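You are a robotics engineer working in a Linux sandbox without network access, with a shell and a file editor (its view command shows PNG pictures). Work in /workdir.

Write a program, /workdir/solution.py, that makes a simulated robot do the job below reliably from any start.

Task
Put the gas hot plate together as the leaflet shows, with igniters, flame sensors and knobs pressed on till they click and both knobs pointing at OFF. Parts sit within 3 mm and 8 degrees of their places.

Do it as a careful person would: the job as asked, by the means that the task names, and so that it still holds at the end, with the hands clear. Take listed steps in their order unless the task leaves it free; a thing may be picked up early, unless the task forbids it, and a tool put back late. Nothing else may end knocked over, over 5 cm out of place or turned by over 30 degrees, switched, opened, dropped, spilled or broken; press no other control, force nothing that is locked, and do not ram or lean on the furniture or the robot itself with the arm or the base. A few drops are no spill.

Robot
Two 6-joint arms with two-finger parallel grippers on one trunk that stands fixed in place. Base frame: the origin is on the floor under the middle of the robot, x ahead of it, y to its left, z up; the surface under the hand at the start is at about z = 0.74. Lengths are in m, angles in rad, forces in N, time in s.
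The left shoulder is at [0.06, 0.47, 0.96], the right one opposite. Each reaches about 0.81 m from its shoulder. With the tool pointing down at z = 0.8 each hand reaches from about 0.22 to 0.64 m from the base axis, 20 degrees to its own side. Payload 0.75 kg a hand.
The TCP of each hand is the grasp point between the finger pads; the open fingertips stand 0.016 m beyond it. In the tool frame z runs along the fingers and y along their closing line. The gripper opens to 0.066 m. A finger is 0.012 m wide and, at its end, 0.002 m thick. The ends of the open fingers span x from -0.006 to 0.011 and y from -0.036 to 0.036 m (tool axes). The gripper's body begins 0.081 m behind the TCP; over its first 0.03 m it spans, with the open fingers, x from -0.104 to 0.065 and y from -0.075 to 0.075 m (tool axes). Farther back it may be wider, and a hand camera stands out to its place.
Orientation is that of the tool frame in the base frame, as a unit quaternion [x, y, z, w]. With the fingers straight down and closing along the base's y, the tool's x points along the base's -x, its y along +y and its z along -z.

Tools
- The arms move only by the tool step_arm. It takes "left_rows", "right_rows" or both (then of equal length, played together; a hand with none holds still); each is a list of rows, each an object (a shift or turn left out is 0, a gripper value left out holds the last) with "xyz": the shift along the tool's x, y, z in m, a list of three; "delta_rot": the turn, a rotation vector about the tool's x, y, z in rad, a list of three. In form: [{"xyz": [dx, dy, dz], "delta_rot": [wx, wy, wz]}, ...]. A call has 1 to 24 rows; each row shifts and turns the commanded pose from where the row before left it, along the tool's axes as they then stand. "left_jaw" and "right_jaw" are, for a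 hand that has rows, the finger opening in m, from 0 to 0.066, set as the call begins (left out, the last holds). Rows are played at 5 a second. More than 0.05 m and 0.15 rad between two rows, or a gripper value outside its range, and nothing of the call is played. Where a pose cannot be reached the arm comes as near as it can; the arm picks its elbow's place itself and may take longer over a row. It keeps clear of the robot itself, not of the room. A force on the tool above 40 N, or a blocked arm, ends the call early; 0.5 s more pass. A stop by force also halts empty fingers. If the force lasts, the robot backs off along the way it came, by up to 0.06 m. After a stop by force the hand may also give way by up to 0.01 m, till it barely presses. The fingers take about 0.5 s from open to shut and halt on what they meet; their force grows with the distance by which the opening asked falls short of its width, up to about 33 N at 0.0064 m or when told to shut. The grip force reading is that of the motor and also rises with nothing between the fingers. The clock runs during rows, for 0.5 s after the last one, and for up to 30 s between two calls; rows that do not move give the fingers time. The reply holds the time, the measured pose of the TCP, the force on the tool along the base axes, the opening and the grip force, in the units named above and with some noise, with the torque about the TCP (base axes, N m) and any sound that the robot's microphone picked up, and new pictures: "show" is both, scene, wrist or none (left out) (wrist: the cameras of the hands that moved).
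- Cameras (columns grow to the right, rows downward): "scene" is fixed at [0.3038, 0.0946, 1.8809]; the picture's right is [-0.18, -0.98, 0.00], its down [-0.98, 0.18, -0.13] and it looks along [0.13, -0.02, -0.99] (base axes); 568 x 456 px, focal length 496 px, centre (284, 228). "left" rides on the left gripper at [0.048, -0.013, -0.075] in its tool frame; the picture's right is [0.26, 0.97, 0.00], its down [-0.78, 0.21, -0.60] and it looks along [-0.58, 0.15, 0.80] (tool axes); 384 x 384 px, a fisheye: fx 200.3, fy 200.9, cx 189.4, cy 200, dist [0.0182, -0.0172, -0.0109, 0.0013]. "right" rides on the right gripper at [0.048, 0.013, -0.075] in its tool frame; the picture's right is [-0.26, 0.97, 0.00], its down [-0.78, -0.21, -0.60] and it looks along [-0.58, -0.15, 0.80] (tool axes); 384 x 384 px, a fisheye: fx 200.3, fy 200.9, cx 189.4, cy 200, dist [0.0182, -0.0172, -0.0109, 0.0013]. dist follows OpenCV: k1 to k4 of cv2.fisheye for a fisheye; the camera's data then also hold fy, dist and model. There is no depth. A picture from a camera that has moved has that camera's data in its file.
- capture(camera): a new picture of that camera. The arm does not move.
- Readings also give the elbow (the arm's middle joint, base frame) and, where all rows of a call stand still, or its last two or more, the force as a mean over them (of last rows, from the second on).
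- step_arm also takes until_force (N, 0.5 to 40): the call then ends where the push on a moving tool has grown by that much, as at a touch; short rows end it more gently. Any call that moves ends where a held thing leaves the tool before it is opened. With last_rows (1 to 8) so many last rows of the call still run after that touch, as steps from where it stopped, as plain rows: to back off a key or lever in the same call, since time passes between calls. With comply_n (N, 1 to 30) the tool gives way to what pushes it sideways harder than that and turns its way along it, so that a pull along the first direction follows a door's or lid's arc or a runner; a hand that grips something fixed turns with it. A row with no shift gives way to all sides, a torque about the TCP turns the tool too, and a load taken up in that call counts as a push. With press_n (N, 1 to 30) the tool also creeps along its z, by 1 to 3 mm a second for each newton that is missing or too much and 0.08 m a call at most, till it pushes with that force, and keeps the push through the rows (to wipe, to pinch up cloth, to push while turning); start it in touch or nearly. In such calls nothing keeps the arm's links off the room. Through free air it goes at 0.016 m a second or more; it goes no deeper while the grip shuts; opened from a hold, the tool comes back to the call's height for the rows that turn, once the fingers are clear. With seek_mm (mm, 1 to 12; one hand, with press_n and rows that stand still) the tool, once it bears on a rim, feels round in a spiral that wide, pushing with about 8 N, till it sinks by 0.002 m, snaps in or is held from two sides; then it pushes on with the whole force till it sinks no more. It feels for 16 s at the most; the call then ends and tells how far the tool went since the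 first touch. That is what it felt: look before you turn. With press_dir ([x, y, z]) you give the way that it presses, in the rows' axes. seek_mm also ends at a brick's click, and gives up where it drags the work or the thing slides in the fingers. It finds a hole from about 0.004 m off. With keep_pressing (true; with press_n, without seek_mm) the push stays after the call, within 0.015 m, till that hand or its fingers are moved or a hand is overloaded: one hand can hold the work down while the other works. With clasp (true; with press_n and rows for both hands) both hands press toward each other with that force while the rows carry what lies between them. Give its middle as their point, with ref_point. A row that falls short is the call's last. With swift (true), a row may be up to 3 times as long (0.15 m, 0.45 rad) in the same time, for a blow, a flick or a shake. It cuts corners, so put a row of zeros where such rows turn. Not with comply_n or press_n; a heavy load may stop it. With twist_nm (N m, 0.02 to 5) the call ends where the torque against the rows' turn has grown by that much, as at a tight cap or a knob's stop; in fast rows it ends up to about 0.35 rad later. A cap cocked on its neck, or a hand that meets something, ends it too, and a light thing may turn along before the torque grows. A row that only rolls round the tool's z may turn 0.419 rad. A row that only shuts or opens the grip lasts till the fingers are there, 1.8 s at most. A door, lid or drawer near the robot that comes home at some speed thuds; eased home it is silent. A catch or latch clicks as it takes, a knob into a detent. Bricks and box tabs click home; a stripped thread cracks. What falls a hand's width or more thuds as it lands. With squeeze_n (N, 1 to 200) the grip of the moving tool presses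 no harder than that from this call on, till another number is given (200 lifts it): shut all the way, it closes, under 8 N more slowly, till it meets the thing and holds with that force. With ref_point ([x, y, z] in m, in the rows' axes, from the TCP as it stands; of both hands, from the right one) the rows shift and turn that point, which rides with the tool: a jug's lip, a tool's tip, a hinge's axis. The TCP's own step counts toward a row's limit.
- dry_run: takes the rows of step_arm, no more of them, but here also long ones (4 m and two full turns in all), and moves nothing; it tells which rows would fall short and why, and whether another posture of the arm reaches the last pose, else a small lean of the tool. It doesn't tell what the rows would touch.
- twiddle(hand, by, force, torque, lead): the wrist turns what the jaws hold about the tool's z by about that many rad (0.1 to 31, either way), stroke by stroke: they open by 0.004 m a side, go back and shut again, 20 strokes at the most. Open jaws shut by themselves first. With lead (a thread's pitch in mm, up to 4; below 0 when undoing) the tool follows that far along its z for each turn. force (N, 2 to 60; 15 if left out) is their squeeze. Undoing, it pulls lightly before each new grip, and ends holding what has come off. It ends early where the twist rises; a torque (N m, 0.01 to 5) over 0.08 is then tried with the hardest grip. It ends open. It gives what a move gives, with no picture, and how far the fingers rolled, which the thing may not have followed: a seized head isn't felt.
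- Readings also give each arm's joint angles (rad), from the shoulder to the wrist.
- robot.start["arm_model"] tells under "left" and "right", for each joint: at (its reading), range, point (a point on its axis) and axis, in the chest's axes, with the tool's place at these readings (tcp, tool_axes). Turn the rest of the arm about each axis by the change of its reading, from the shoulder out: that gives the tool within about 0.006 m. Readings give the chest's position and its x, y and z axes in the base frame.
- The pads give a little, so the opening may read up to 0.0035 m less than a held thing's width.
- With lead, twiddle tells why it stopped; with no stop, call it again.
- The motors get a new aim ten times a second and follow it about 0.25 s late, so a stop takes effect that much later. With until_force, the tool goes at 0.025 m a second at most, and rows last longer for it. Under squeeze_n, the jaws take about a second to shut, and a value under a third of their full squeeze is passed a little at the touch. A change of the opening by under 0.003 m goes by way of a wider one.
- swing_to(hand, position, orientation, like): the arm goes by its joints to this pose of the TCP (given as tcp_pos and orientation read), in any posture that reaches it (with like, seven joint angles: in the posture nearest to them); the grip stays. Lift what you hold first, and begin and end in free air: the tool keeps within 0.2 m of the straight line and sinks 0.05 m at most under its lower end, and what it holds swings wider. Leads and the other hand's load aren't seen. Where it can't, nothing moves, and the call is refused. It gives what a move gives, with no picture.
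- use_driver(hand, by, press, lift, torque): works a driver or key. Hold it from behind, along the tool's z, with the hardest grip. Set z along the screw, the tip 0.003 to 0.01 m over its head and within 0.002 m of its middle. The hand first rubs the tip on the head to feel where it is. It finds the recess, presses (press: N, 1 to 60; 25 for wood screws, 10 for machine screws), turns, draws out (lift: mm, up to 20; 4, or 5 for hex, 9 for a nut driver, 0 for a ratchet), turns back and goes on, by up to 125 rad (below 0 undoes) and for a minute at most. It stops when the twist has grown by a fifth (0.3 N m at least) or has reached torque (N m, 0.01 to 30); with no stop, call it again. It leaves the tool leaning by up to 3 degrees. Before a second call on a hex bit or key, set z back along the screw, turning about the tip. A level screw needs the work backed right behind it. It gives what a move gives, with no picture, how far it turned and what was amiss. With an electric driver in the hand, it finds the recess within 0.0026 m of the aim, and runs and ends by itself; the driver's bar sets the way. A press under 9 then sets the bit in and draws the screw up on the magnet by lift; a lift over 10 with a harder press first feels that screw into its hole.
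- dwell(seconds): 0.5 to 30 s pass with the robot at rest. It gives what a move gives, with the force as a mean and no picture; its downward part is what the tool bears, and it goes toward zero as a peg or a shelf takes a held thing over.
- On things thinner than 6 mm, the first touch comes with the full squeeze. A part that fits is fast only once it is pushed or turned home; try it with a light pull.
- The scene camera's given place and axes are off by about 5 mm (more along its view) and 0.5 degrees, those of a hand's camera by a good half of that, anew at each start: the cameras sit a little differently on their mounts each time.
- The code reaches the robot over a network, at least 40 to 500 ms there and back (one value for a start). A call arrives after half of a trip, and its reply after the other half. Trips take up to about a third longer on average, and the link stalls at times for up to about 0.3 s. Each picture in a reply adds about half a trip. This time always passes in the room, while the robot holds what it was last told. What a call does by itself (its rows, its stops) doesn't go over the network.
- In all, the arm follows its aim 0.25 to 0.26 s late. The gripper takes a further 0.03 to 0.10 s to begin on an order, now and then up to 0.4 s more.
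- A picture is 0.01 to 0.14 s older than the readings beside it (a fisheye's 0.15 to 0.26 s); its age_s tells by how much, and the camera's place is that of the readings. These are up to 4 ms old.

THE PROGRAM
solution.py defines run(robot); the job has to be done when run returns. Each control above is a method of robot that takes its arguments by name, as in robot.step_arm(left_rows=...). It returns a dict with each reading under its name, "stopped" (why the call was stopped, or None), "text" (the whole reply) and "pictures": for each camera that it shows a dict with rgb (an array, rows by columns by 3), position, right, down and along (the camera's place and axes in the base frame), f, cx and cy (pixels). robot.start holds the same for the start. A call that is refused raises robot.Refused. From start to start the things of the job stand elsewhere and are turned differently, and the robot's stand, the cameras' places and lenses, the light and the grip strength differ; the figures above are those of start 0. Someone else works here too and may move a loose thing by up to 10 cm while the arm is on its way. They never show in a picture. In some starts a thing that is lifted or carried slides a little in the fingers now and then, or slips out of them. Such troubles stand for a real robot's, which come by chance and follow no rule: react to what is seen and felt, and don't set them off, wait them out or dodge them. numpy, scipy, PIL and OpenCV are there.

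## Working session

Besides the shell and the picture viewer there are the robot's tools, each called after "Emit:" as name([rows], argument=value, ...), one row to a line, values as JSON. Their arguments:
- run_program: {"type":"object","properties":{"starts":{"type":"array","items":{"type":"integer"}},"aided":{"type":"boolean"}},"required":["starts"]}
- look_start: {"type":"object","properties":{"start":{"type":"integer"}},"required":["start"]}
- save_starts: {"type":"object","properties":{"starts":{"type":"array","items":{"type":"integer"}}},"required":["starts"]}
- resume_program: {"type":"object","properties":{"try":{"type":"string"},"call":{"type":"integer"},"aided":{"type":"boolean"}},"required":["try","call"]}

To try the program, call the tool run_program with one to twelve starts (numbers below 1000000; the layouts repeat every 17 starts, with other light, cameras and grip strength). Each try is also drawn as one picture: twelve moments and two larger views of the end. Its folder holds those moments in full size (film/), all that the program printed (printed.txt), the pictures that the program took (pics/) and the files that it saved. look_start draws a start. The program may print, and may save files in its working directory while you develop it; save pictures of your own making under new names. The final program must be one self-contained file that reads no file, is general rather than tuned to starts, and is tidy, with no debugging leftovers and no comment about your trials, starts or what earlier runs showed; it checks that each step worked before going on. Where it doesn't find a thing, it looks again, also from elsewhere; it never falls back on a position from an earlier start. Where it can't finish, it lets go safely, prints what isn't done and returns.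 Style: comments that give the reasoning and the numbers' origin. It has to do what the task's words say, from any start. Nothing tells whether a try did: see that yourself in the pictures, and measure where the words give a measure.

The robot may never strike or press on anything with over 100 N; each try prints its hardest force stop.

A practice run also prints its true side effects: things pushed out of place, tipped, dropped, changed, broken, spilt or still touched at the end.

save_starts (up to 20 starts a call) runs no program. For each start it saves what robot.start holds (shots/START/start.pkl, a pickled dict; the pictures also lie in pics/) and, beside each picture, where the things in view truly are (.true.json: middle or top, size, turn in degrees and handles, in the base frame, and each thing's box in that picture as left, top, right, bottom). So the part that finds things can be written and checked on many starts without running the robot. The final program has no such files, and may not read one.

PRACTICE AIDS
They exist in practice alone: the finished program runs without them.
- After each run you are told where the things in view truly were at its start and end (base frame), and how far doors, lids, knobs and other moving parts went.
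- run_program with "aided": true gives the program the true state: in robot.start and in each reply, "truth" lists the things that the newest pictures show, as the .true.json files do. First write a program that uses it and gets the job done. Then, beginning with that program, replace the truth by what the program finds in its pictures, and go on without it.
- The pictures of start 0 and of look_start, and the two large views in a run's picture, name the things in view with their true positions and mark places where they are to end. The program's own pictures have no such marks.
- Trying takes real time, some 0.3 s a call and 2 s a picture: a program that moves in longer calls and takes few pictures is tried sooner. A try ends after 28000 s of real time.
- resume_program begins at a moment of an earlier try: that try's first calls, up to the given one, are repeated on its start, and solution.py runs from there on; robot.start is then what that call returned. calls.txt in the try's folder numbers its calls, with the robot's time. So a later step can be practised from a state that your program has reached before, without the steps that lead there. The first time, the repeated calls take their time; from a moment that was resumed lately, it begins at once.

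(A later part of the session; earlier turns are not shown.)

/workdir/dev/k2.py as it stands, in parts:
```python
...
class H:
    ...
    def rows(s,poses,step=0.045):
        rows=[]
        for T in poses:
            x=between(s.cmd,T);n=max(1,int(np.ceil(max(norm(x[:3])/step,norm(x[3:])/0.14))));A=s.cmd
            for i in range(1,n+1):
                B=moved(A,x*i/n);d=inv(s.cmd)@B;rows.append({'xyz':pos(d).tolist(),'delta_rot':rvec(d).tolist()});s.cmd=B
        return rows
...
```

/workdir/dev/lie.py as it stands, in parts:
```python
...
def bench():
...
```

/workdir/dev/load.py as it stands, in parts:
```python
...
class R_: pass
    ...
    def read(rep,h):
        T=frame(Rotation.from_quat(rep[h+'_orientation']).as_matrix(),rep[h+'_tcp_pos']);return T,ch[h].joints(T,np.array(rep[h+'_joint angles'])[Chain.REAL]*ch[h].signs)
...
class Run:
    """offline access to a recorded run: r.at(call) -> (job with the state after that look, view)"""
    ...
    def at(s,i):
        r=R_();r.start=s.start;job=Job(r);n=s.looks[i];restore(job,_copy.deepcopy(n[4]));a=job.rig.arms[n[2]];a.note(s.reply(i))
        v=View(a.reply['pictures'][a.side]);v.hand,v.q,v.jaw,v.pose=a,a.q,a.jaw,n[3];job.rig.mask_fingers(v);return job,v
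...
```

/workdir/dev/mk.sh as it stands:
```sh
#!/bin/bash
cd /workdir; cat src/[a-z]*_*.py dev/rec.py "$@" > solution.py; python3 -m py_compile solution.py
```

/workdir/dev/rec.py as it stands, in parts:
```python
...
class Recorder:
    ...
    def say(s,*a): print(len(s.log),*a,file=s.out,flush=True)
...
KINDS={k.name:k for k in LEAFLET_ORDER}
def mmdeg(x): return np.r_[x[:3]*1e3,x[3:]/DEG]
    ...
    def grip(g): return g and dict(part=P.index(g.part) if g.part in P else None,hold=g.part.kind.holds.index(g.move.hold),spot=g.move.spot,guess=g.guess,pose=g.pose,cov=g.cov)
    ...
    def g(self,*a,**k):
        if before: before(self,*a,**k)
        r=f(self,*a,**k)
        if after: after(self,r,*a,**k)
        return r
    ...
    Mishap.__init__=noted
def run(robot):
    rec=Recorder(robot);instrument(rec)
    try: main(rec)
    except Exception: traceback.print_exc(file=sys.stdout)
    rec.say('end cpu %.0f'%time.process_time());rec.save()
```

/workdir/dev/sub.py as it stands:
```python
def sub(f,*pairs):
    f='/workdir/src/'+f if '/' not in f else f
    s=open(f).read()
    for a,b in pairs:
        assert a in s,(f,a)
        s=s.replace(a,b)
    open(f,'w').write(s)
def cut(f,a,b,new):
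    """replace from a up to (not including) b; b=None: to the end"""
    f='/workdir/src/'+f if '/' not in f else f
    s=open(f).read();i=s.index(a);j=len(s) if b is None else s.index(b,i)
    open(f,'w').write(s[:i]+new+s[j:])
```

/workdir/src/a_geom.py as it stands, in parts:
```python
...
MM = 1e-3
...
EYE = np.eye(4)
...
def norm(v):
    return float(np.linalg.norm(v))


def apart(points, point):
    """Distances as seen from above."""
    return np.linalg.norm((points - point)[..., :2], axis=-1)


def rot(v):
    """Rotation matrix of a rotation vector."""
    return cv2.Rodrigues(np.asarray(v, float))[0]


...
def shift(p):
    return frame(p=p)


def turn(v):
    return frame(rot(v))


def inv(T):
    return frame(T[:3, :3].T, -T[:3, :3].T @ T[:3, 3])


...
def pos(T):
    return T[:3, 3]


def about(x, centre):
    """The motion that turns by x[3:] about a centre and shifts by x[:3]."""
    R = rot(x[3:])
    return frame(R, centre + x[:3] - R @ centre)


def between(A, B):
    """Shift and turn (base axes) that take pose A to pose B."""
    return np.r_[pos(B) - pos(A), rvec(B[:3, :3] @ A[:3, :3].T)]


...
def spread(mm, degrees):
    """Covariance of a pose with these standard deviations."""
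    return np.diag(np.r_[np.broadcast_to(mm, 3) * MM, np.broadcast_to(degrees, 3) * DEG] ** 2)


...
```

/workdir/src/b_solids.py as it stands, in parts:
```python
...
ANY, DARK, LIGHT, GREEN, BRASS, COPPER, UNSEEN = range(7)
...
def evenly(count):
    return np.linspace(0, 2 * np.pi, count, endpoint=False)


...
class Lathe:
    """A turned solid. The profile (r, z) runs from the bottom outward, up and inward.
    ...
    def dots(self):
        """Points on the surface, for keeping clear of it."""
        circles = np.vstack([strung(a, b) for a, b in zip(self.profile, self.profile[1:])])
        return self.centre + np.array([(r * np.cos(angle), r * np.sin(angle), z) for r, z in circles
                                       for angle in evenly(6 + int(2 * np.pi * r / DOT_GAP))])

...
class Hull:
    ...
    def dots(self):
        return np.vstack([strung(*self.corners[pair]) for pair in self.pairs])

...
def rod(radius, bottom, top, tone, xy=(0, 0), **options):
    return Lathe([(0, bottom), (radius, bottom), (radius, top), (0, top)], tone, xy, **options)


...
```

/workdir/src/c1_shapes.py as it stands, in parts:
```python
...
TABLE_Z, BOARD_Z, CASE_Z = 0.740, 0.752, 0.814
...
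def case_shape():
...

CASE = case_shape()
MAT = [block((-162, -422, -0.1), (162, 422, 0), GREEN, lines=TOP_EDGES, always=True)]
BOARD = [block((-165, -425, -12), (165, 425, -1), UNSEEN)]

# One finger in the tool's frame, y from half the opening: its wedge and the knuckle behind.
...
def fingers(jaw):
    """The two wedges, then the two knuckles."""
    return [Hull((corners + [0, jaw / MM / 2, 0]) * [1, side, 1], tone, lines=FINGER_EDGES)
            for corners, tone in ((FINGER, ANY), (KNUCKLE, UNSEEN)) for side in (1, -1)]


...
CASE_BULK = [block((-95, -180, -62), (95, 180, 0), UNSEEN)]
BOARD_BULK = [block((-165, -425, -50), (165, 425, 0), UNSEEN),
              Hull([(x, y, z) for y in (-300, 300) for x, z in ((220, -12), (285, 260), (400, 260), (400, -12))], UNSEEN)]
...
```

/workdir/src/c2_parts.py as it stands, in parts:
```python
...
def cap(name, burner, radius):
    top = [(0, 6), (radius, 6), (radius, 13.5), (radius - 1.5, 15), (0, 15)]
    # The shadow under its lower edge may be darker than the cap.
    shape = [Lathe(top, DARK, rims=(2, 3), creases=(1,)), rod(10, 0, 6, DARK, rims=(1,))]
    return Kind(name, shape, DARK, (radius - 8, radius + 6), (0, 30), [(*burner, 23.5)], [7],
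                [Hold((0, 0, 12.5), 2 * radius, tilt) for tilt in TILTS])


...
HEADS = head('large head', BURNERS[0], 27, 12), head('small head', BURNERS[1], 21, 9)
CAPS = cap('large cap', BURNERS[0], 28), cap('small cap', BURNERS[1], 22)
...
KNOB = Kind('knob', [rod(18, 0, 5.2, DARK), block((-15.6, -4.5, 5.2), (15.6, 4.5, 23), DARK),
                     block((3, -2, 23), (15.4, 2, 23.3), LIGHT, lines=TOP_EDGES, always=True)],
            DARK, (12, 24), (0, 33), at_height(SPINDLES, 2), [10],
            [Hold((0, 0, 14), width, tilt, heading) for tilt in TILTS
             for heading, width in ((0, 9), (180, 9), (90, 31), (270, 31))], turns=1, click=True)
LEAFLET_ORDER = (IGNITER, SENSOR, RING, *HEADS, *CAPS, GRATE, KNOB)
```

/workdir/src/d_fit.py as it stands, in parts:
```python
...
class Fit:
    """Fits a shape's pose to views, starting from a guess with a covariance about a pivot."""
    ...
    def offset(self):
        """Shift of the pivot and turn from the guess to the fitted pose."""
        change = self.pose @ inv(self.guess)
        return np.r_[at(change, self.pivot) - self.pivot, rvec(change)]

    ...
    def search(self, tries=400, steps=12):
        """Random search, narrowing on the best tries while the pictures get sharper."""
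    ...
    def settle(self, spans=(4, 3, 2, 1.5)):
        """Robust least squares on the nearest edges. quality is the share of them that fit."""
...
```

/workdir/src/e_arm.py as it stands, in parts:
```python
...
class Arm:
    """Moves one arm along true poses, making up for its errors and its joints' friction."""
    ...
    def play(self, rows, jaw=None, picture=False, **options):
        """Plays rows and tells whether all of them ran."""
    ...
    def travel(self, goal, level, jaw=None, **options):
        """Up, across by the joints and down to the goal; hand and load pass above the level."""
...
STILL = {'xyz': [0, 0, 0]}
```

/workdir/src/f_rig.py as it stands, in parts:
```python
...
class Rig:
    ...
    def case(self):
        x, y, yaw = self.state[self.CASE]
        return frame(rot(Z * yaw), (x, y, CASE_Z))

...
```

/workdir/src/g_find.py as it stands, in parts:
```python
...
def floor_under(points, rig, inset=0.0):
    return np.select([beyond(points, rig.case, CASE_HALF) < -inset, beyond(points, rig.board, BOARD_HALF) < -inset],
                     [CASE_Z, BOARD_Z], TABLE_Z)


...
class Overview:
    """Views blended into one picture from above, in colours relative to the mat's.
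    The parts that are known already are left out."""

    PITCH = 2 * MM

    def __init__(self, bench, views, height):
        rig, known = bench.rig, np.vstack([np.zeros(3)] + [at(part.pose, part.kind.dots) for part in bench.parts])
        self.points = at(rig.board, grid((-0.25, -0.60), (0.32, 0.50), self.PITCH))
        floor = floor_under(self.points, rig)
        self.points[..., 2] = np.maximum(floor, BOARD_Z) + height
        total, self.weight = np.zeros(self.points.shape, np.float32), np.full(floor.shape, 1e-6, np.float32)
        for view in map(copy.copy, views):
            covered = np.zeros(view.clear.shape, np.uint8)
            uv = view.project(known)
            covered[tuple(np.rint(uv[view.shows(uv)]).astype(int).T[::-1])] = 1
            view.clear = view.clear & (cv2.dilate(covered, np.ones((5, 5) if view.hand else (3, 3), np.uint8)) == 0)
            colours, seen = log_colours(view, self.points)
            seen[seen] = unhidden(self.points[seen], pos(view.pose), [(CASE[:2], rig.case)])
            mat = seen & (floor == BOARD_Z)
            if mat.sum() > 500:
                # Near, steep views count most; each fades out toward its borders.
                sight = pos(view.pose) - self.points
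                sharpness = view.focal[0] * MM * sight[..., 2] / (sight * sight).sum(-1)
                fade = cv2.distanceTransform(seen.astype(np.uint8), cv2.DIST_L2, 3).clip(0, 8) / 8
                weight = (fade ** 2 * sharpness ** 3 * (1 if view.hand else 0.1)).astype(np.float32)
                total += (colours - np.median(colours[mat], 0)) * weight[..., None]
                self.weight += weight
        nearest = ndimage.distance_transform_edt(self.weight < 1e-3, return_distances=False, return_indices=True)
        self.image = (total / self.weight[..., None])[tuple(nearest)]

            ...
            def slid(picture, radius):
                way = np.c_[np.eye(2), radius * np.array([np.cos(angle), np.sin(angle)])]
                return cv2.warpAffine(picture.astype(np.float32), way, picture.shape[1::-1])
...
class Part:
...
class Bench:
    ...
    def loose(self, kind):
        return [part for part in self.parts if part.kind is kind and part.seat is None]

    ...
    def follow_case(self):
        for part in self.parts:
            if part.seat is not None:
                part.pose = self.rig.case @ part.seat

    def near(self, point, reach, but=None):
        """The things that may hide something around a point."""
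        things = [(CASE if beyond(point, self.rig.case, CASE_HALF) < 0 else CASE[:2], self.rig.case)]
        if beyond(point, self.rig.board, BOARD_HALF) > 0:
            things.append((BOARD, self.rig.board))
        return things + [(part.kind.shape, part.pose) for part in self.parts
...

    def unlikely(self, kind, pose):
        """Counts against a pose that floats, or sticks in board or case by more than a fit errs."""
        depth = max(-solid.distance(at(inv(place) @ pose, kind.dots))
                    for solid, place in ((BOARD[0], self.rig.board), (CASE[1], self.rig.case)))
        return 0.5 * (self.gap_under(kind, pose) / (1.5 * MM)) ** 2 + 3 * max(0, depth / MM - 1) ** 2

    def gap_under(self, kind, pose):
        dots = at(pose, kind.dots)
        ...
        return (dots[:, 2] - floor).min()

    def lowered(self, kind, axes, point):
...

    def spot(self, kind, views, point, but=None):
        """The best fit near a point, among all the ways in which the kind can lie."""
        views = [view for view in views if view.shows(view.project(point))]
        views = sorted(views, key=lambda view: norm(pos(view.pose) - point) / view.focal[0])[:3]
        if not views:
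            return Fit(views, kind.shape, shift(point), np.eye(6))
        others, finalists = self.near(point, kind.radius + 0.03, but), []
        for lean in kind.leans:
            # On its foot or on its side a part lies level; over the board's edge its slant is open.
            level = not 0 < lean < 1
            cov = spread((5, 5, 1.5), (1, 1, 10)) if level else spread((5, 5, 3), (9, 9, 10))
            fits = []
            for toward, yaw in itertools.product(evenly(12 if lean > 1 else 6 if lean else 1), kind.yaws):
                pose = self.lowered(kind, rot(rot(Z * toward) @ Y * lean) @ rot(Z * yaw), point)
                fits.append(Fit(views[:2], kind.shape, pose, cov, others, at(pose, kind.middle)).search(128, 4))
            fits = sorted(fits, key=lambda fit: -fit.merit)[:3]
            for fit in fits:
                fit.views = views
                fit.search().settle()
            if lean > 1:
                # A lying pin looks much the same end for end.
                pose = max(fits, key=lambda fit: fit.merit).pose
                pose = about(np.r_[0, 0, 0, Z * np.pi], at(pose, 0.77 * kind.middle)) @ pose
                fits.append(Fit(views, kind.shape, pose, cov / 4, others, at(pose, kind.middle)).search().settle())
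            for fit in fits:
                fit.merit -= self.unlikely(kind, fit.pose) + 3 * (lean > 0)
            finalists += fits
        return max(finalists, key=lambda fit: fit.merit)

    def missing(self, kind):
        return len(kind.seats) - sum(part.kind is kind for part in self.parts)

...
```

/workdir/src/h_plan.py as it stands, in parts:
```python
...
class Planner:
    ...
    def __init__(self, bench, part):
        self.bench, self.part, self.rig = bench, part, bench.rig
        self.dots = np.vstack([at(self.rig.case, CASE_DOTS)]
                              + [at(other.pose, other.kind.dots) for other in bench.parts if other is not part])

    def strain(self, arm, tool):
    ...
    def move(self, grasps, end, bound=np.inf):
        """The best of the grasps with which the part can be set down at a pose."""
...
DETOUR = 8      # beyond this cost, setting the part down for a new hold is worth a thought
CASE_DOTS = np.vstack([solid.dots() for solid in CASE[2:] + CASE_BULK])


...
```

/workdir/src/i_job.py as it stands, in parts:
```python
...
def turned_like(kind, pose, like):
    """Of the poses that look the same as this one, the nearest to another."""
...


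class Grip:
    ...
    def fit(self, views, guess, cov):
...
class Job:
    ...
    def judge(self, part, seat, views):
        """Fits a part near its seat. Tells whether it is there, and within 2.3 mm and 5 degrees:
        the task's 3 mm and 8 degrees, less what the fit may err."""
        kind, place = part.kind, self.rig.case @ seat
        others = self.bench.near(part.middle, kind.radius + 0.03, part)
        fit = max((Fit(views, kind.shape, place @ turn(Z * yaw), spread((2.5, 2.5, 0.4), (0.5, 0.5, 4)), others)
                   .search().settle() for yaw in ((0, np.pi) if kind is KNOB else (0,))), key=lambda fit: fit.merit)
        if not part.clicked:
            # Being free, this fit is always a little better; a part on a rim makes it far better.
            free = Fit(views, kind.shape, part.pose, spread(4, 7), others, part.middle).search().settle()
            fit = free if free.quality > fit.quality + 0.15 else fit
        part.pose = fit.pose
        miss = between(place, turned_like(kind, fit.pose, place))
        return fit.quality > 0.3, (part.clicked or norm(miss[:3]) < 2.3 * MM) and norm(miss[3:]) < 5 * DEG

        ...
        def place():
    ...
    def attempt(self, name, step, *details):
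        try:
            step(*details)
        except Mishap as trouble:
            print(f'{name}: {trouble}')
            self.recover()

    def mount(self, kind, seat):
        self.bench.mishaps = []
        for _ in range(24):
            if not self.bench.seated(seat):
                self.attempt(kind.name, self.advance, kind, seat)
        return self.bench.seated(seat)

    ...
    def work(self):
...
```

View /tmp/p.png

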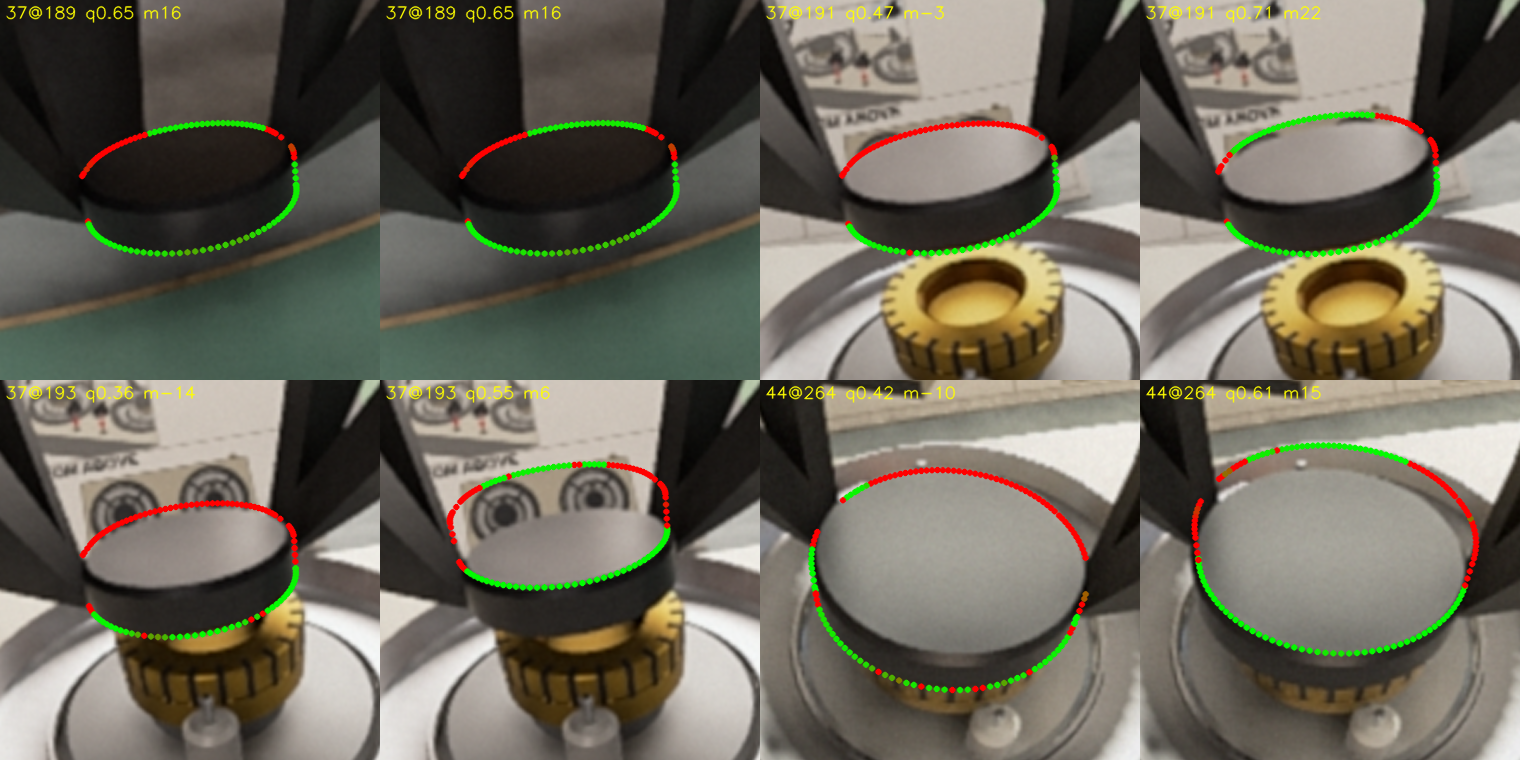

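```bash
cd /workdir && export OMP_NUM_THREADS=1 OPENBLAS_NUM_THREADS=1 && cat > /tmp/a.py <<'E'
exec(open('/workdir/dev/load.py').read())
import sys
np.set_printoptions(precision=1, suppress=True, linewidth=200)
def shapes(k):
    r=k.radius*1e3;top=[(0,6),(r,6),(r,13.5),(r-1.5,15),(0,15)];stem=rod(10,0,6,DARK,rims=(1,))
    return [[Lathe(top,DARK),stem],[Lathe(top,DARK,rims=(2,),creases=(1,3)),stem],[Lathe(top,DARK,rims=(1,2),creases=(3,)),stem]]
for run in sys.argv[1:]:
    r=Run(run);prev=None;n=0
    for c in sorted(r.looks):
        s=r.looks[c][4]
        if not s['arms'][r.looks[c][2]]['grip']: prev=None;continue
        job,v=r.at(c);a=job.arm;g=a.grip
        if g is None or g.part.kind not in CAPS: continue
        k=g.part.kind
        if prev is None: prev=g.pose;n=0
        v.pose,v.clear,v.blinds=a.mount,v.lens,[(fingers(v.jaw),EYE),(CASE,inv(a.pose)@job.rig.case)];row=[]
        for k.shape in shapes(k):
            same=g.fit([v],prev,g.FIRM).settle((3,2,1.5));slid=g.fit([v],prev,g.SLID).search().settle()
            row.append('%.2f %+.2f %-16s'%(same.quality,slid.quality-same.quality,np.rint(mmdeg(slid.offset())[[0,2,4]]).astype(int) if slid.quality-same.quality>.08 else ''))
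        print(run[-7:],c,n,k.name[0],' | '.join(row),flush=True);n+=1
E
python3 /tmp/a.py 021_start4 021_start6 021_start7 021_start10 021_start13 021_start14 021_start15 021_start16 > /tmp/o1 2>&1 & python3 /tmp/a.py 022_start34 022_start37 022_start39 022_start41 022_start42 022_start44 022_start45 022_start46 > /tmp/o2 2>&1; wait; cat /tmp/o1 /tmp/o2 > /tmp/o3; grep -c . /tmp/o3; grep "\[" /tmp/o3; python3 - <<'E'
import re,numpy as np
q=np.array([[float(p.split()[-2 if '[' not in p else [i for i,t in enumerate(p.split()) if t.startswith('[')][0]-2]) for p in l.split('|')] for l in open('/tmp/o3')])
print(np.percentile(q,[3,10,50,90],axis=0).round(2))
E
```

```text
109
_start4 195 2 l 0.47 +0.12 [ 2  1 -9]       | 0.60 -0.00                  | 0.49 -0.01                 
_start4 214 2 s 0.56 +0.09 [  2   3 -13]    | 0.67 -0.12                  | 0.56 -0.01                 
_start6 248 2 l 0.49 +0.09 [ 2  1 -6]       | 0.57 -0.04                  | 0.45 +0.08 [ 3 -2 -2]      
_start6 251 3 l 0.50 +0.14 [ 3  2 -9]       | 0.59 -0.01                  | 0.46 +0.11 [  3   2 -13]   
_start6 264 1 s 0.13 +0.55 [3 3 0]          | 0.18 +0.61 [3 3 0]          | 0.17 +0.57 [3 3 0]         
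_start6 269 2 s 0.22 +0.52 [3 3 0]          | 0.23 +0.57 [3 3 0]          | 0.22 +0.54 [3 3 0]         
_start6 274 3 s 0.23 +0.42 [3 3 0]          | 0.21 +0.58 [3 3 0]          | 0.20 +0.52 [3 3 0]         
_start7 254 2 l 0.41 +0.14 [ 1  1 -4]       | 0.61 -0.10                  | 0.48 +0.03                 
_start7 256 3 l 0.41 +0.18 [  2   4 -10]    | 0.63 -0.18                  | 0.49 -0.04                 
start10 207 2 l 0.29 +0.14 [  2   0 -10]    | 0.70 -0.22                  | 0.56 -0.06                 
start10 226 2 s 0.46 +0.12 [  4  -1 -11]    | 0.63 -0.10                  | 0.53 -0.01                 
start14 199 2 l 0.40 +0.22 [ 1  2 -6]       | 0.71 +0.01                  | 0.59 -0.07                 
start14 221 2 s 0.46 +0.22 [  2   3 -16]    | 0.67 -0.00                  | 0.56 -0.10                 
start14 225 3 s 0.31 +0.18 [  1   2 -13]    | 0.56 +0.00                  | 0.51 -0.09                 
start15 194 2 l 0.56 +0.19 [  3   1 -10]    | 0.80 +0.00                  | 0.63 +0.00                 
start15 215 2 s 0.54 +0.14 [  3   1 -13]    | 0.65 -0.06                  | 0.54 +0.05                 
start16 256 2 l 0.37 +0.14 [ 2  3 -8]       | 0.80 -0.00                  | 0.67 -0.00                 
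start16 273 2 s 0.47 +0.14 [  2   2 -13]    | 0.79 -0.01                  | 0.70 -0.14                 
start34 196 2 l 0.31 +0.28 [ 2  2 -5]       | 0.62 +0.01                  | 0.51 +0.11 [ 3  1 -2]      
start34 227 2 s 0.55 +0.13 [  2   2 -12]    | 0.73 -0.22                  | 0.60 -0.09                 
start37 176 2 l 0.45 +0.12 [ 2  1 -8]       | 0.74 +0.00                  | 0.61 -0.12                 
start37 191 1 s 0.47 +0.23 [ 0 -2 -3]       | 0.83 -0.00                  | 0.83 -0.00                 
start39 219 2 l 0.33 +0.20 [  4   1 -13]    | 0.70 -0.18                  | 0.55 -0.01                 
start41 218 2 l 0.38 +0.29 [ 1  1 -6]       | 0.59 +0.01                  | 0.47 +0.14 [ 2 -1 -2]      
start42 254 2 l 0.50 +0.14 [  3   1 -10]    | 0.69 -0.09                  | 0.54 +0.07                 
start42 274 2 s 0.50 +0.09 [  1   2 -11]    | 0.77 +0.00                  | 0.65 -0.00                 
start44 259 3 l 0.27 +0.28 [ 1  3 -8]       | 0.76 -0.01                  | 0.63 -0.04                 
start44 290 2 s 0.56 +0.12 [  2   3 -15]    | 0.79 -0.29                  | 0.65 -0.15                 
start45 254 2 s 0.52 +0.12 [ 3 -2 -7]       | 0.71 +0.00                  | 0.58 -0.05                 
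start46 222 1 l 0.60 +0.09 [-2 -1  5]       | 0.73 +0.00                  | 0.60 -0.00                 
start46 266 2 s 0.56 +0.17 [  2   3 -13]    | 0.68 -0.16                  | 0.56 -0.07                 
[[0.27 0.56 0.45]
 [0.38 0.61 0.51]
 [0.55 0.73 0.66]
 [0.78 0.83 0.81]]
```

```bash
cd /workdir && export OMP_NUM_THREADS=1 OPENBLAS_NUM_THREADS=1 && cat > /tmp/e.py <<'E'
exec(open('/workdir/dev/sub.py').read())
sub('c2_parts.py',("    # The shadow under its lower edge may be darker than the cap.\n    shape = [Lathe(top, DARK, rims=(2, 3), creases=(1,)), rod(10, 0, 6, DARK, rims=(1,))]",
"    # Its top may mirror something light, and the shadow under it may be darker than itself.\n    shape = [Lathe(top, DARK, rims=(2,), creases=(1, 3)), rod(10, 0, 6, DARK, rims=(1,))]"))
sub('c1_shapes.py',("\n\nCASE = case_shape()\n","\n\nCASE = case_shape()\n"))
sub('h_plan.py',("CASE_DOTS = np.vstack([solid.dots() for solid in CASE[2:] + CASE_BULK])\n",""),
('''        self.dots = np.vstack([at(self.rig.case, CASE_DOTS)]
                              + [at(other.pose, other.kind.dots) for other in bench.parts if other is not part])
''','''        self.dots = bench.dots(but=part)
'''))
sub('c1_shapes.py',("BOARD_BULK = [","CASE_DOTS = np.vstack([solid.dots() for solid in CASE[2:] + CASE_BULK])\nBOARD_BULK = ["))
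sub('g_find.py',
('''    The parts that are known already are left out."""''','''    The loose parts that are known already are left out."""'''),
('''        rig, known = bench.rig, np.vstack([np.zeros(3)] + [at(part.pose, part.kind.dots) for part in bench.parts])
''','''        rig = bench.rig
        known = np.vstack([np.zeros(3)] + [at(part.pose, part.kind.dots) for part in bench.parts if part.seat is None])
'''),
("        self.points[..., 2] = np.maximum(floor, BOARD_Z) + height\n","        self.points[..., 2] = np.where(floor == CASE_Z, CASE_Z + 0.012, BOARD_Z) + height\n"),
('''    def unlikely(self, kind, pose):
        """Counts against a pose that floats, or sticks in board or case by more than a fit errs."""
''','''    def dots(self, but=None):
        """Points on the case and on the parts."""
        return np.vstack([at(self.rig.case, CASE_DOTS)]
                         + [at(part.pose, part.kind.dots) for part in self.parts if part is not but])

    def unlikely(self, kind, pose, prop):
        """Counts against a pose that floats higher than a prop could hold it, or sticks in board
        or case by more than a fit errs."""
'''),
("        return 0.5 * (self.gap_under(kind, pose) / (1.5 * MM)) ** 2 + 3 * max(0, depth / MM - 1) ** 2\n",
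"""        gap = self.gap_under(kind, pose)
        return 0.5 * ((gap - np.clip(gap, 0, prop)) / (1.5 * MM)) ** 2 + 3 * max(0, depth / MM - 1) ** 2
"""))
cut('g_find.py',"        others, finalists = self.near(point, kind.radius + 0.03, but), []","    def missing(self, kind):",
'''        others, finalists, dots = self.near(point, kind.radius + 0.03, but), [], self.dots(but)
        # A part that has fallen may lie on whatever stands here.
        under = dots[apart(dots, point) < kind.radius, 2] - floor_under(point, self.rig)
        for lean, prop in itertools.product(kind.leans, {0.0, under[under > 2 * MM].max(initial=0)}):
            # On its foot or on its side a part lies level; over an edge its slant is open.
            level = not (prop or 0 < lean < 1)
            cov = spread((5, 5, 1.5), (1, 1, 10)) if level else spread((5, 5, 3 + prop / MM / 3), (9, 9, 10))
            fits = []
            for toward, yaw in itertools.product(evenly(12 if lean > 1 else 6 if lean else 1), kind.yaws):
                pose = self.lowered(kind, rot(rot(Z * toward) @ Y * lean) @ rot(Z * yaw), point)
                pose = shift(Z * prop / 2) @ pose
                fits.append(Fit(views[:2], kind.shape, pose, cov, others, at(pose, kind.middle)).search(128, 4))
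            fits = sorted(fits, key=lambda fit: -fit.merit)[:3]
            if but and prop and not lean:
                fits.append(Fit(views, kind.shape, but.pose, spread(2, 4), others, but.middle))
            for fit in fits:
                fit.views = views
                fit.search().settle()
            if lean > 1:
                # A lying pin looks much the same end for end.
                pose = max(fits, key=lambda fit: fit.merit).pose
                pose = about(np.r_[0, 0, 0, Z * np.pi], at(pose, 0.77 * kind.middle)) @ pose
                fits.append(Fit(views, kind.shape, pose, cov / 4, others, at(pose, kind.middle)).search().settle())
            for fit in fits:
                fit.merit -= self.unlikely(kind, fit.pose, prop) + 3 * (lean > 0) + 3 * (prop > 0)
            finalists += fits
        return max(finalists, key=lambda fit: fit.merit)

''')
cut('i_job.py',"        fit = max((Fit(views, kind.shape, place @ turn(Z * yaw)","        part.pose = fit.pose\n        miss = between(place",
'''        cov = spread((2.5, 2.5, 0.4), (0.5, 0.5, 4))
        fit = Fit(views, kind.shape, place, cov, others).search().settle()
        if kind is KNOB:
            back = Fit(views, kind.shape, place @ turn(Z * np.pi), cov, others).search().settle()
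            fit = back if back.merit > fit.merit + 3 else fit
        if not part.clicked:
            # A free fit is always a little better. For a part on a rim it is far better, and higher.
            free = Fit(views, kind.shape, part.pose, spread(4, 7), others, part.middle).search().settle()
            fit = free if free.support > 1.25 * fit.support and free.pose[2, 3] > place[2, 3] - MM else fit
''')
E
python3 /tmp/e.py; cat > dev/judgeb.py <<'E'
exec(open('/workdir/dev/load.py').read())
import sys
np.set_printoptions(precision=1, suppress=True, linewidth=200)
res=collections.defaultdict(list);F=[];st=Fit.settle
def spy(s,*a): F.append(s);return st(s,*a)
Fit.settle=spy
for run in sys.argv[1:]:
    r=Run(run);last=None
    for line in open(r.d+'/trace.txt'):
        m=re.match(r'(\d+)\s+judge (.*?) \d \d',line)
        if not m: continue
        c,kind=int(m[1]),KINDS[m[2]];job,v=r.at(c);b=job.bench
        if not b.loose(kind) or v.jaw>0.0655 and kind not in (*CAPS,*HEADS): continue
        P=min(b.loose(kind),key=lambda p:norm(p.middle-pos(v.hand.pose)));seat=min(kind.seats,key=lambda s:norm(pos(job.rig.case@s)-P.middle))
        P.clicked=kind.click;F.clear();ok=job.judge(P,seat,[v]);res[kind.name,'true'].append(F[0].quality)
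        if not all(ok): print(run,c,kind.name,ok,mmdeg(between(job.rig.case@seat,turned_like(kind,P.pose,job.rig.case@seat))),[round(f.quality,2) for f in F])
        # the next kind's empty seat in the same picture
        P.seat=seat;b.follow_case()
        nxt=[(k,s) for k in LEAFLET_ORDER[LEAFLET_ORDER.index(kind)+1:] for s in k.seats if norm((pos(s)-pos(seat))[:2])<0.07]
        for k,s in nxt[:1]:
            Q=Part(k,job.rig.case@s);F.clear();job.judge(Q,s,[v]);res[k.name,'empty'].append(F[0].quality)
for k in sorted(res): print(k,' '.join('%.2f'%x for x in sorted(res[k])))
E
python3 dev/judgeb.py 021_start4 021_start6 021_start7 021_start10 021_start13 021_start14 021_start15 021_start16 > /tmp/o1 2>&1 & python3 dev/judgeb.py 022_start34 022_start37 022_start39 022_start41 022_start42 022_start44 022_start45 022_start46 > /tmp/o2 2>&1; wait; cat /tmp/o1 /tmp/o2 | sort
```

```text
('drip ring', 'empty') 0.10 0.15 0.17 0.17 0.21 0.23 0.24 0.25 0.28 0.29 0.30 0.32 0.34 0.34 0.36 0.41
('drip ring', 'empty') 0.16 0.18 0.18 0.19 0.19 0.20 0.21 0.22 0.26 0.28 0.29 0.29 0.29 0.32 0.32 0.36
('drip ring', 'true') 0.58 0.64 0.65 0.66 0.67 0.67 0.68 0.69 0.70 0.70 0.70 0.72 0.72 0.75 0.76 0.76 0.77
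('drip ring', 'true') 0.63 0.63 0.65 0.65 0.66 0.67 0.69 0.71 0.72 0.73 0.73 0.74 0.74 0.74 0.74 0.75 0.77 0.79
('flame sensor', 'empty') 0.00 0.00 0.00 0.00 0.01 0.01 0.10 0.10 0.11 0.11 0.13 0.14 0.14 0.16 0.18 0.32
('flame sensor', 'empty') 0.00 0.00 0.00 0.00 0.02 0.02 0.06 0.08 0.08 0.13 0.14 0.14 0.17 0.17 0.22 0.24
('flame sensor', 'true') 0.58 0.65 0.65 0.65 0.66 0.68 0.69 0.74 0.75 0.75 0.75 0.76 0.80 0.80 0.81 0.88
('flame sensor', 'true') 0.61 0.61 0.68 0.70 0.74 0.76 0.76 0.76 0.77 0.78 0.78 0.81 0.81 0.82 0.83 0.83
('grate', 'empty') 0.04 0.08 0.08 0.08 0.08 0.09 0.10 0.10 0.11 0.11 0.12 0.13 0.13 0.14 0.15 0.17
('grate', 'empty') 0.05 0.07 0.07 0.09 0.10 0.10 0.11 0.11 0.11 0.11 0.12 0.12 0.12 0.13 0.13 0.13 0.14 0.16 0.17 0.19
('grate', 'true') 0.56 0.57 0.59 0.59 0.60 0.60 0.63 0.63 0.64 0.66 0.67 0.68 0.69 0.70
('grate', 'true') 0.57 0.59 0.59 0.59 0.59 0.60 0.61 0.62 0.62 0.63 0.64 0.64 0.65 0.67 0.68 0.68
('igniter', 'true') 0.51 0.67 0.69 0.69 0.70 0.71 0.74 0.74 0.77 0.78 0.79 0.80 0.80 0.82 0.85 0.86
('igniter', 'true') 0.55 0.57 0.59 0.63 0.68 0.69 0.70 0.70 0.72 0.73 0.76 0.77 0.77 0.78 0.81 0.86
('knob', 'true') 0.71 0.72 0.73 0.73 0.73 0.74 0.76 0.76 0.76 0.76 0.78 0.79 0.86 0.86
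('knob', 'true') 0.73 0.73 0.73 0.73 0.74 0.74 0.74 0.76 0.78 0.80 0.80 0.82 0.84 0.84 0.88
('large cap', 'empty') 0.14 0.20 0.21 0.26 0.35 0.36 0.38 0.38 0.42 0.51 0.54
('large cap', 'empty') 0.28 0.35 0.35 0.36 0.38 0.38 0.38 0.43
('large cap', 'true') 0.47 0.57 0.64 0.66 0.66 0.66 0.67 0.68 0.78
('large cap', 'true') 0.57 0.58 0.60 0.63 0.68 0.70 0.71 0.77
('large head', 'empty') 0.06 0.09 0.09 0.11 0.13 0.16 0.17 0.22 0.26
('large head', 'empty') 0.08 0.09 0.13 0.14 0.14 0.20 0.22 0.24 0.24 0.29
('large head', 'true') 0.54 0.59 0.60 0.60 0.61 0.61 0.65 0.68 0.75 0.79 0.82
('large head', 'true') 0.61 0.64 0.64 0.65 0.66 0.66 0.72 0.72
('small cap', 'empty') 0.23 0.23 0.27 0.35 0.36 0.37 0.38 0.44 0.47
('small cap', 'empty') 0.25 0.28 0.29 0.30 0.33 0.34 0.38 0.40 0.40 0.43 0.43
('small cap', 'true') 0.60 0.66 0.67 0.67 0.68 0.71 0.72 0.78
('small cap', 'true') 0.64 0.67 0.68 0.71 0.72 0.72 0.73 0.76 0.78 0.78 0.80
('small head', 'empty') 0.10 0.11 0.17 0.17 0.19 0.20 0.24 0.26
('small head', 'empty') 0.15 0.16 0.16 0.16 0.18 0.19 0.19 0.21
('small head', 'true') 0.51 0.54 0.59 0.63 0.65 0.67 0.67 0.71 0.76 0.77 0.81
('small head', 'true') 0.60 0.61 0.62 0.65 0.66 0.69 0.71 0.72 0.80
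021_start4 113 drip ring (np.True_, False) [ 1.3 -2.2 -0.1  0.4  0.4  0. ] [np.float32(0.68), np.float32(0.55)]
021_start6 198 large head (np.True_, False) [-1.2  2.  -0.2 -0.1 -0.  -0. ] [np.float32(0.54), np.float32(0.68)]
021_start7 190 drip ring (np.True_, False) [-1.9  1.3  0.3  0.2  0.3  0. ] [np.float32(0.76), np.float32(0.72)]
022_start34 122 drip ring (np.True_, False) [ 3.7 -0.1 -0.1  0.   0.5  0. ] [np.float32(0.74), np.float32(0.65)]
022_start44 136 drip ring (np.True_, False) [ 0.6 -2.9  0.   0.2  0.8 -0. ] [np.float32(0.66), np.float32(0.68)]
022_start44 269 large cap (np.True_, False) [  0.8  -0.6   5.8  -3.8 -10.5  -0. ] [np.float32(0.47), np.float32(0.63)]
022_start46 125 drip ring (np.True_, False) [ 1.9 -1.5 -0.   0.5  0.2 -0. ] [np.float32(0.74), np.float32(0.77)]
022_start46 275 small cap (np.True_, False) [ 1.3  2.   0.1  0.  -0.  -0. ] [np.float32(0.71), np.float32(0.79)]
```

```bash
cd /workdir && export OMP_NUM_THREADS=1 OPENBLAS_NUM_THREADS=1 && cat > dev/m2.py <<'E'
def main(robot):
    """drops each part once, with some chance, at a random row of its way to the seat"""
    rng=np.random.default_rng(int(abs(robot.start['left_wrist_force'][0]*1e3)+abs(robot.start['left_tcp_pos'][0]*1e4)+abs(robot.start['right_wrist_force'][2]*1e5)));job=Job(robot);armed=[False];seen=set();play=Arm.play;travel=Arm.travel
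    def trav(a,*x,**k):
        g=a.grip
        if g and g.move.spot is None:
            key=(g.part.kind.name,len([p for p in job.bench.parts if p.seat is not None]))
            if key not in seen: seen.add(key);armed[0]=rng.random()<CHANCE
        return travel(a,*x,**k)
    def ply(a,rows,jaw=None,picture=False,**o):
        if armed[0] and a.grip and picture and len(rows)>6:
            armed[0]=False;k=int(rng.integers(2,len(rows)-3));play(a,rows[:k]);where=at(inv(job.rig.case),pos(a.pose@a.grip.pose))
            play(a,rows[k:k+2],a.jaw+0.008);play(a,[STILL]*2,0);a.aim,a.adrift=a.read,True
            robot.say('  DROP',a.grip.part.kind.name,k,len(rows),where*1e3);print('DROP',a.grip.part.kind.name,np.rint(where*1e3));return False
        return play(a,rows,jaw,picture,**o)
    Arm.play,Arm.travel=ply,trav
    job.work()
CHANCE=0.3
E
sed -i 's/    for _ in range(24):/    for _ in range(24):/' src/i_job.py; dev/mk.sh dev/m2.py; (python3 dev/findbench.py - 021_start4 021_start6 021_start7 021_start8 021_start10 021_start12 021_start13 021_start14 > /tmp/o1 & python3 dev/findbench.py - 021_start15 021_start16 019_start0 019_start1 019_start3 019_start5 019_start9 020_start28 > /tmp/o2; wait; cat /tmp/o1 /tmp/o2)
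```

```text
021_start4 14 13 38s small cap[-164.   35.    7.]t0:d1 lean19
021_start6 14 14 43s
021_start7 14 14 35s
021_start8 14 14 33s
021_start10 14 14 30s
021_start12 14 14 30s large cap[-144.  -57.    7.]t0:d1 lean15
021_start13 14 14 35s
021_start14 14 14 37s
rss 335
021_start15 14 14 39s
021_start16 14 14 43s
019_start0 14 14 29s
019_start1 14 14 31s
019_start3 14 14 33s
019_start5 14 13 27s knob[-143.  406.   11.]t0:d5 lean20
019_start9 14 11 40s
020_start28 14 14 43s small head[ -82. -146.   12.]t0:d2 lean28
rss 334
```

```bash
cd /workdir && cat > /tmp/e.py <<'E'
exec(open('/workdir/dev/sub.py').read())
sub('i_job.py',("        except Mishap as trouble:\n","        except (Mishap, self.robot.Refused, np.linalg.LinAlgError) as trouble:\n"))
s=open('/workdir/src/i_job.py').read()
if 'def run(' not in s: open('/workdir/src/i_job.py','w').write(s.rstrip('\n')+'\n\n\ndef run(robot):\n    Job(robot).work()\n')
E
python3 /tmp/e.py
cat > dev/final.sh <<'E'
#!/bin/bash
cd /workdir; cat src/[a-z]*_*.py > solution.py; python3 -m py_compile solution.py
E
cat > dev/mk.sh <<'E'
#!/bin/bash
# dev build: loads the recorder from dev/, so it is never a self-contained solution
cd /workdir; cat src/[a-z]*_*.py > solution.py
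for f in dev/rec.py "$@"; do echo "exec(open('/workdir/$f').read())" >> solution.py; done; python3 -m py_compile solution.py
E
chmod +x dev/final.sh dev/mk.sh; dev/final.sh; wc -l solution.py; grep -nE "open\(|pickle|DROP" solution.py; awk 'length>120{print FILENAME": "FNR": "length}' src/*.py
```

```text
1683 solution.py
src/c1_shapes.py: 62: 122
src/g_find.py: 243: 121
src/i_job.py: 313: 126
```

Emit:
run_program(starts=[63,53])

```text
start 63: the program ran to its end; ended at 745 s after 344 calls; force stops 0; side effects: none; picture: runs/023_start63/film.png
truly, at the start (base frame, m): chrome drip ring middle [0.33, 0.344, 0.759], turned 75.0 degrees; large burner head middle [0.293, 0.209, 0.764], turned 153.0 degrees; large burner cap middle [0.306, 0.003, 0.759], turned -179.0 degrees; iron grate middle [0.554, 0.339, 0.779], turned -91.0 degrees; chrome drip ring middle [0.36, -0.22, 0.759], turned -90.0 degrees; small burner head middle [0.34, -0.1, 0.764], turned -90.0 degrees; small burner cap middle [0.34, 0.138, 0.759], turned -90.0 degrees; iron grate middle [0.55, -0.232, 0.779], turned -171.0 degrees; white igniter middle [0.38, 0.123, 0.766], turned -89.0 degrees; copper flame sensor middle [0.454, 0.37, 0.766], turned 34.0 degrees; burner knob middle [0.303, 0.475, 0.763], turned -33.0 degrees; white igniter middle [0.369, 0.032, 0.766], turned -120.0 degrees; copper flame sensor middle [0.401, -0.36, 0.766], turned 41.0 degrees; burner knob middle [0.357, -0.36, 0.763], turned -151.0 degrees; hot plate case middle [0.505, 0.06, 0.791], turned -90.0 degrees; hot plate job board middle [0.45, 0.06, 0.748], turned -90.0 degrees
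truly, at the end (base frame, m): chrome drip ring middle [0.517, 0.154, 0.821], turned 44.0 degrees; large burner head middle [0.517, 0.155, 0.832], turned 141.0 degrees; large burner cap middle [0.517, 0.155, 0.845], turned -148.0 degrees; iron grate middle [0.517, 0.156, 0.841], turned -90.0 degrees; chrome drip ring middle [0.516, -0.036, 0.821], turned -87.0 degrees; small burner head middle [0.517, -0.035, 0.832], turned -62.0 degrees; small burner cap middle [0.518, -0.035, 0.845], turned -74.0 degrees; iron grate middle [0.517, -0.037, 0.841], turned -180.0 degrees; white igniter middle [0.483, 0.155, 0.833], turned -119.0 degrees; burner knob middle [0.434, 0.09, 0.828], turned -91.0 degrees; burner knob middle [0.434, 0.03, 0.828], turned -89.0 degrees
small cap: it is not where it was
The hot plate is put together.

start 53: the program ran to its end; ended at 753 s after 313 calls; force stops 0; side effects: none; picture: runs/023_start53/film.png
truly, at the start (base frame, m): chrome drip ring middle [0.331, 0.245, 0.759], turned 92.0 degrees; large burner head middle [0.363, 0.135, 0.764], turned -5.0 degrees; large burner cap middle [0.357, -0.102, 0.759], turned 41.0 degrees; iron grate middle [0.53, 0.246, 0.779], turned -90.0 degrees; chrome drip ring middle [0.36, -0.32, 0.759], turned -90.0 degrees; small burner head middle [0.34, -0.2, 0.764], turned -90.0 degrees; small burner cap middle [0.311, 0.031, 0.759], turned 167.0 degrees; iron grate middle [0.612, -0.361, 0.779], turned -169.0 degrees; white igniter middle [0.384, 0.024, 0.766], turned 172.0 degrees; copper flame sensor middle [0.421, 0.302, 0.766], turned -62.0 degrees; burner knob middle [0.321, 0.358, 0.763], turned -27.0 degrees; white igniter middle [0.293, -0.1, 0.766], turned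 26.0 degrees; copper flame sensor middle [0.482, -0.441, 0.766], turned -63.0 degrees; burner knob middle [0.319, -0.433, 0.763], turned -30.0 degrees; hot plate case middle [0.505, -0.04, 0.791], turned -90.0 degrees; hot plate job board middle [0.45, -0.04, 0.748], turned -90.0 degrees
truly, at the end (base frame, m): chrome drip ring middle [0.516, 0.055, 0.821], turned 28.0 degrees; large burner head middle [0.517, 0.055, 0.832], turned -52.0 degrees; large burner cap middle [0.517, 0.056, 0.845], turned 30.0 degrees; iron grate middle [0.517, 0.055, 0.841], turned -90.0 degrees; chrome drip ring middle [0.516, -0.135, 0.821], turned -61.0 degrees; small burner head middle [0.517, -0.135, 0.832], turned -73.0 degrees; small burner cap middle [0.517, -0.136, 0.845], turned 135.0 degrees; iron grate middle [0.516, -0.136, 0.841], turned -179.0 degrees; white igniter middle [0.483, 0.055, 0.833], turned 142.0 degrees; burner knob middle [0.434, -0.01, 0.828], turned -92.0 degrees; white igniter middle [0.487, -0.135, 0.833], turned -34.0 degrees; copper flame sensor middle [0.547, -0.135, 0.834], turned -64.0 degrees; burner knob middle [0.434, -0.07, 0.828], turned -88.0 degrees
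The hot plate is put together.
```

```bash
cd /workdir && dev/mk.sh dev/m2.py && tail -3 solution.py
```

```text
    Job(robot).work()
exec(open('/workdir/dev/rec.py').read())
exec(open('/workdir/dev/m2.py').read())
```

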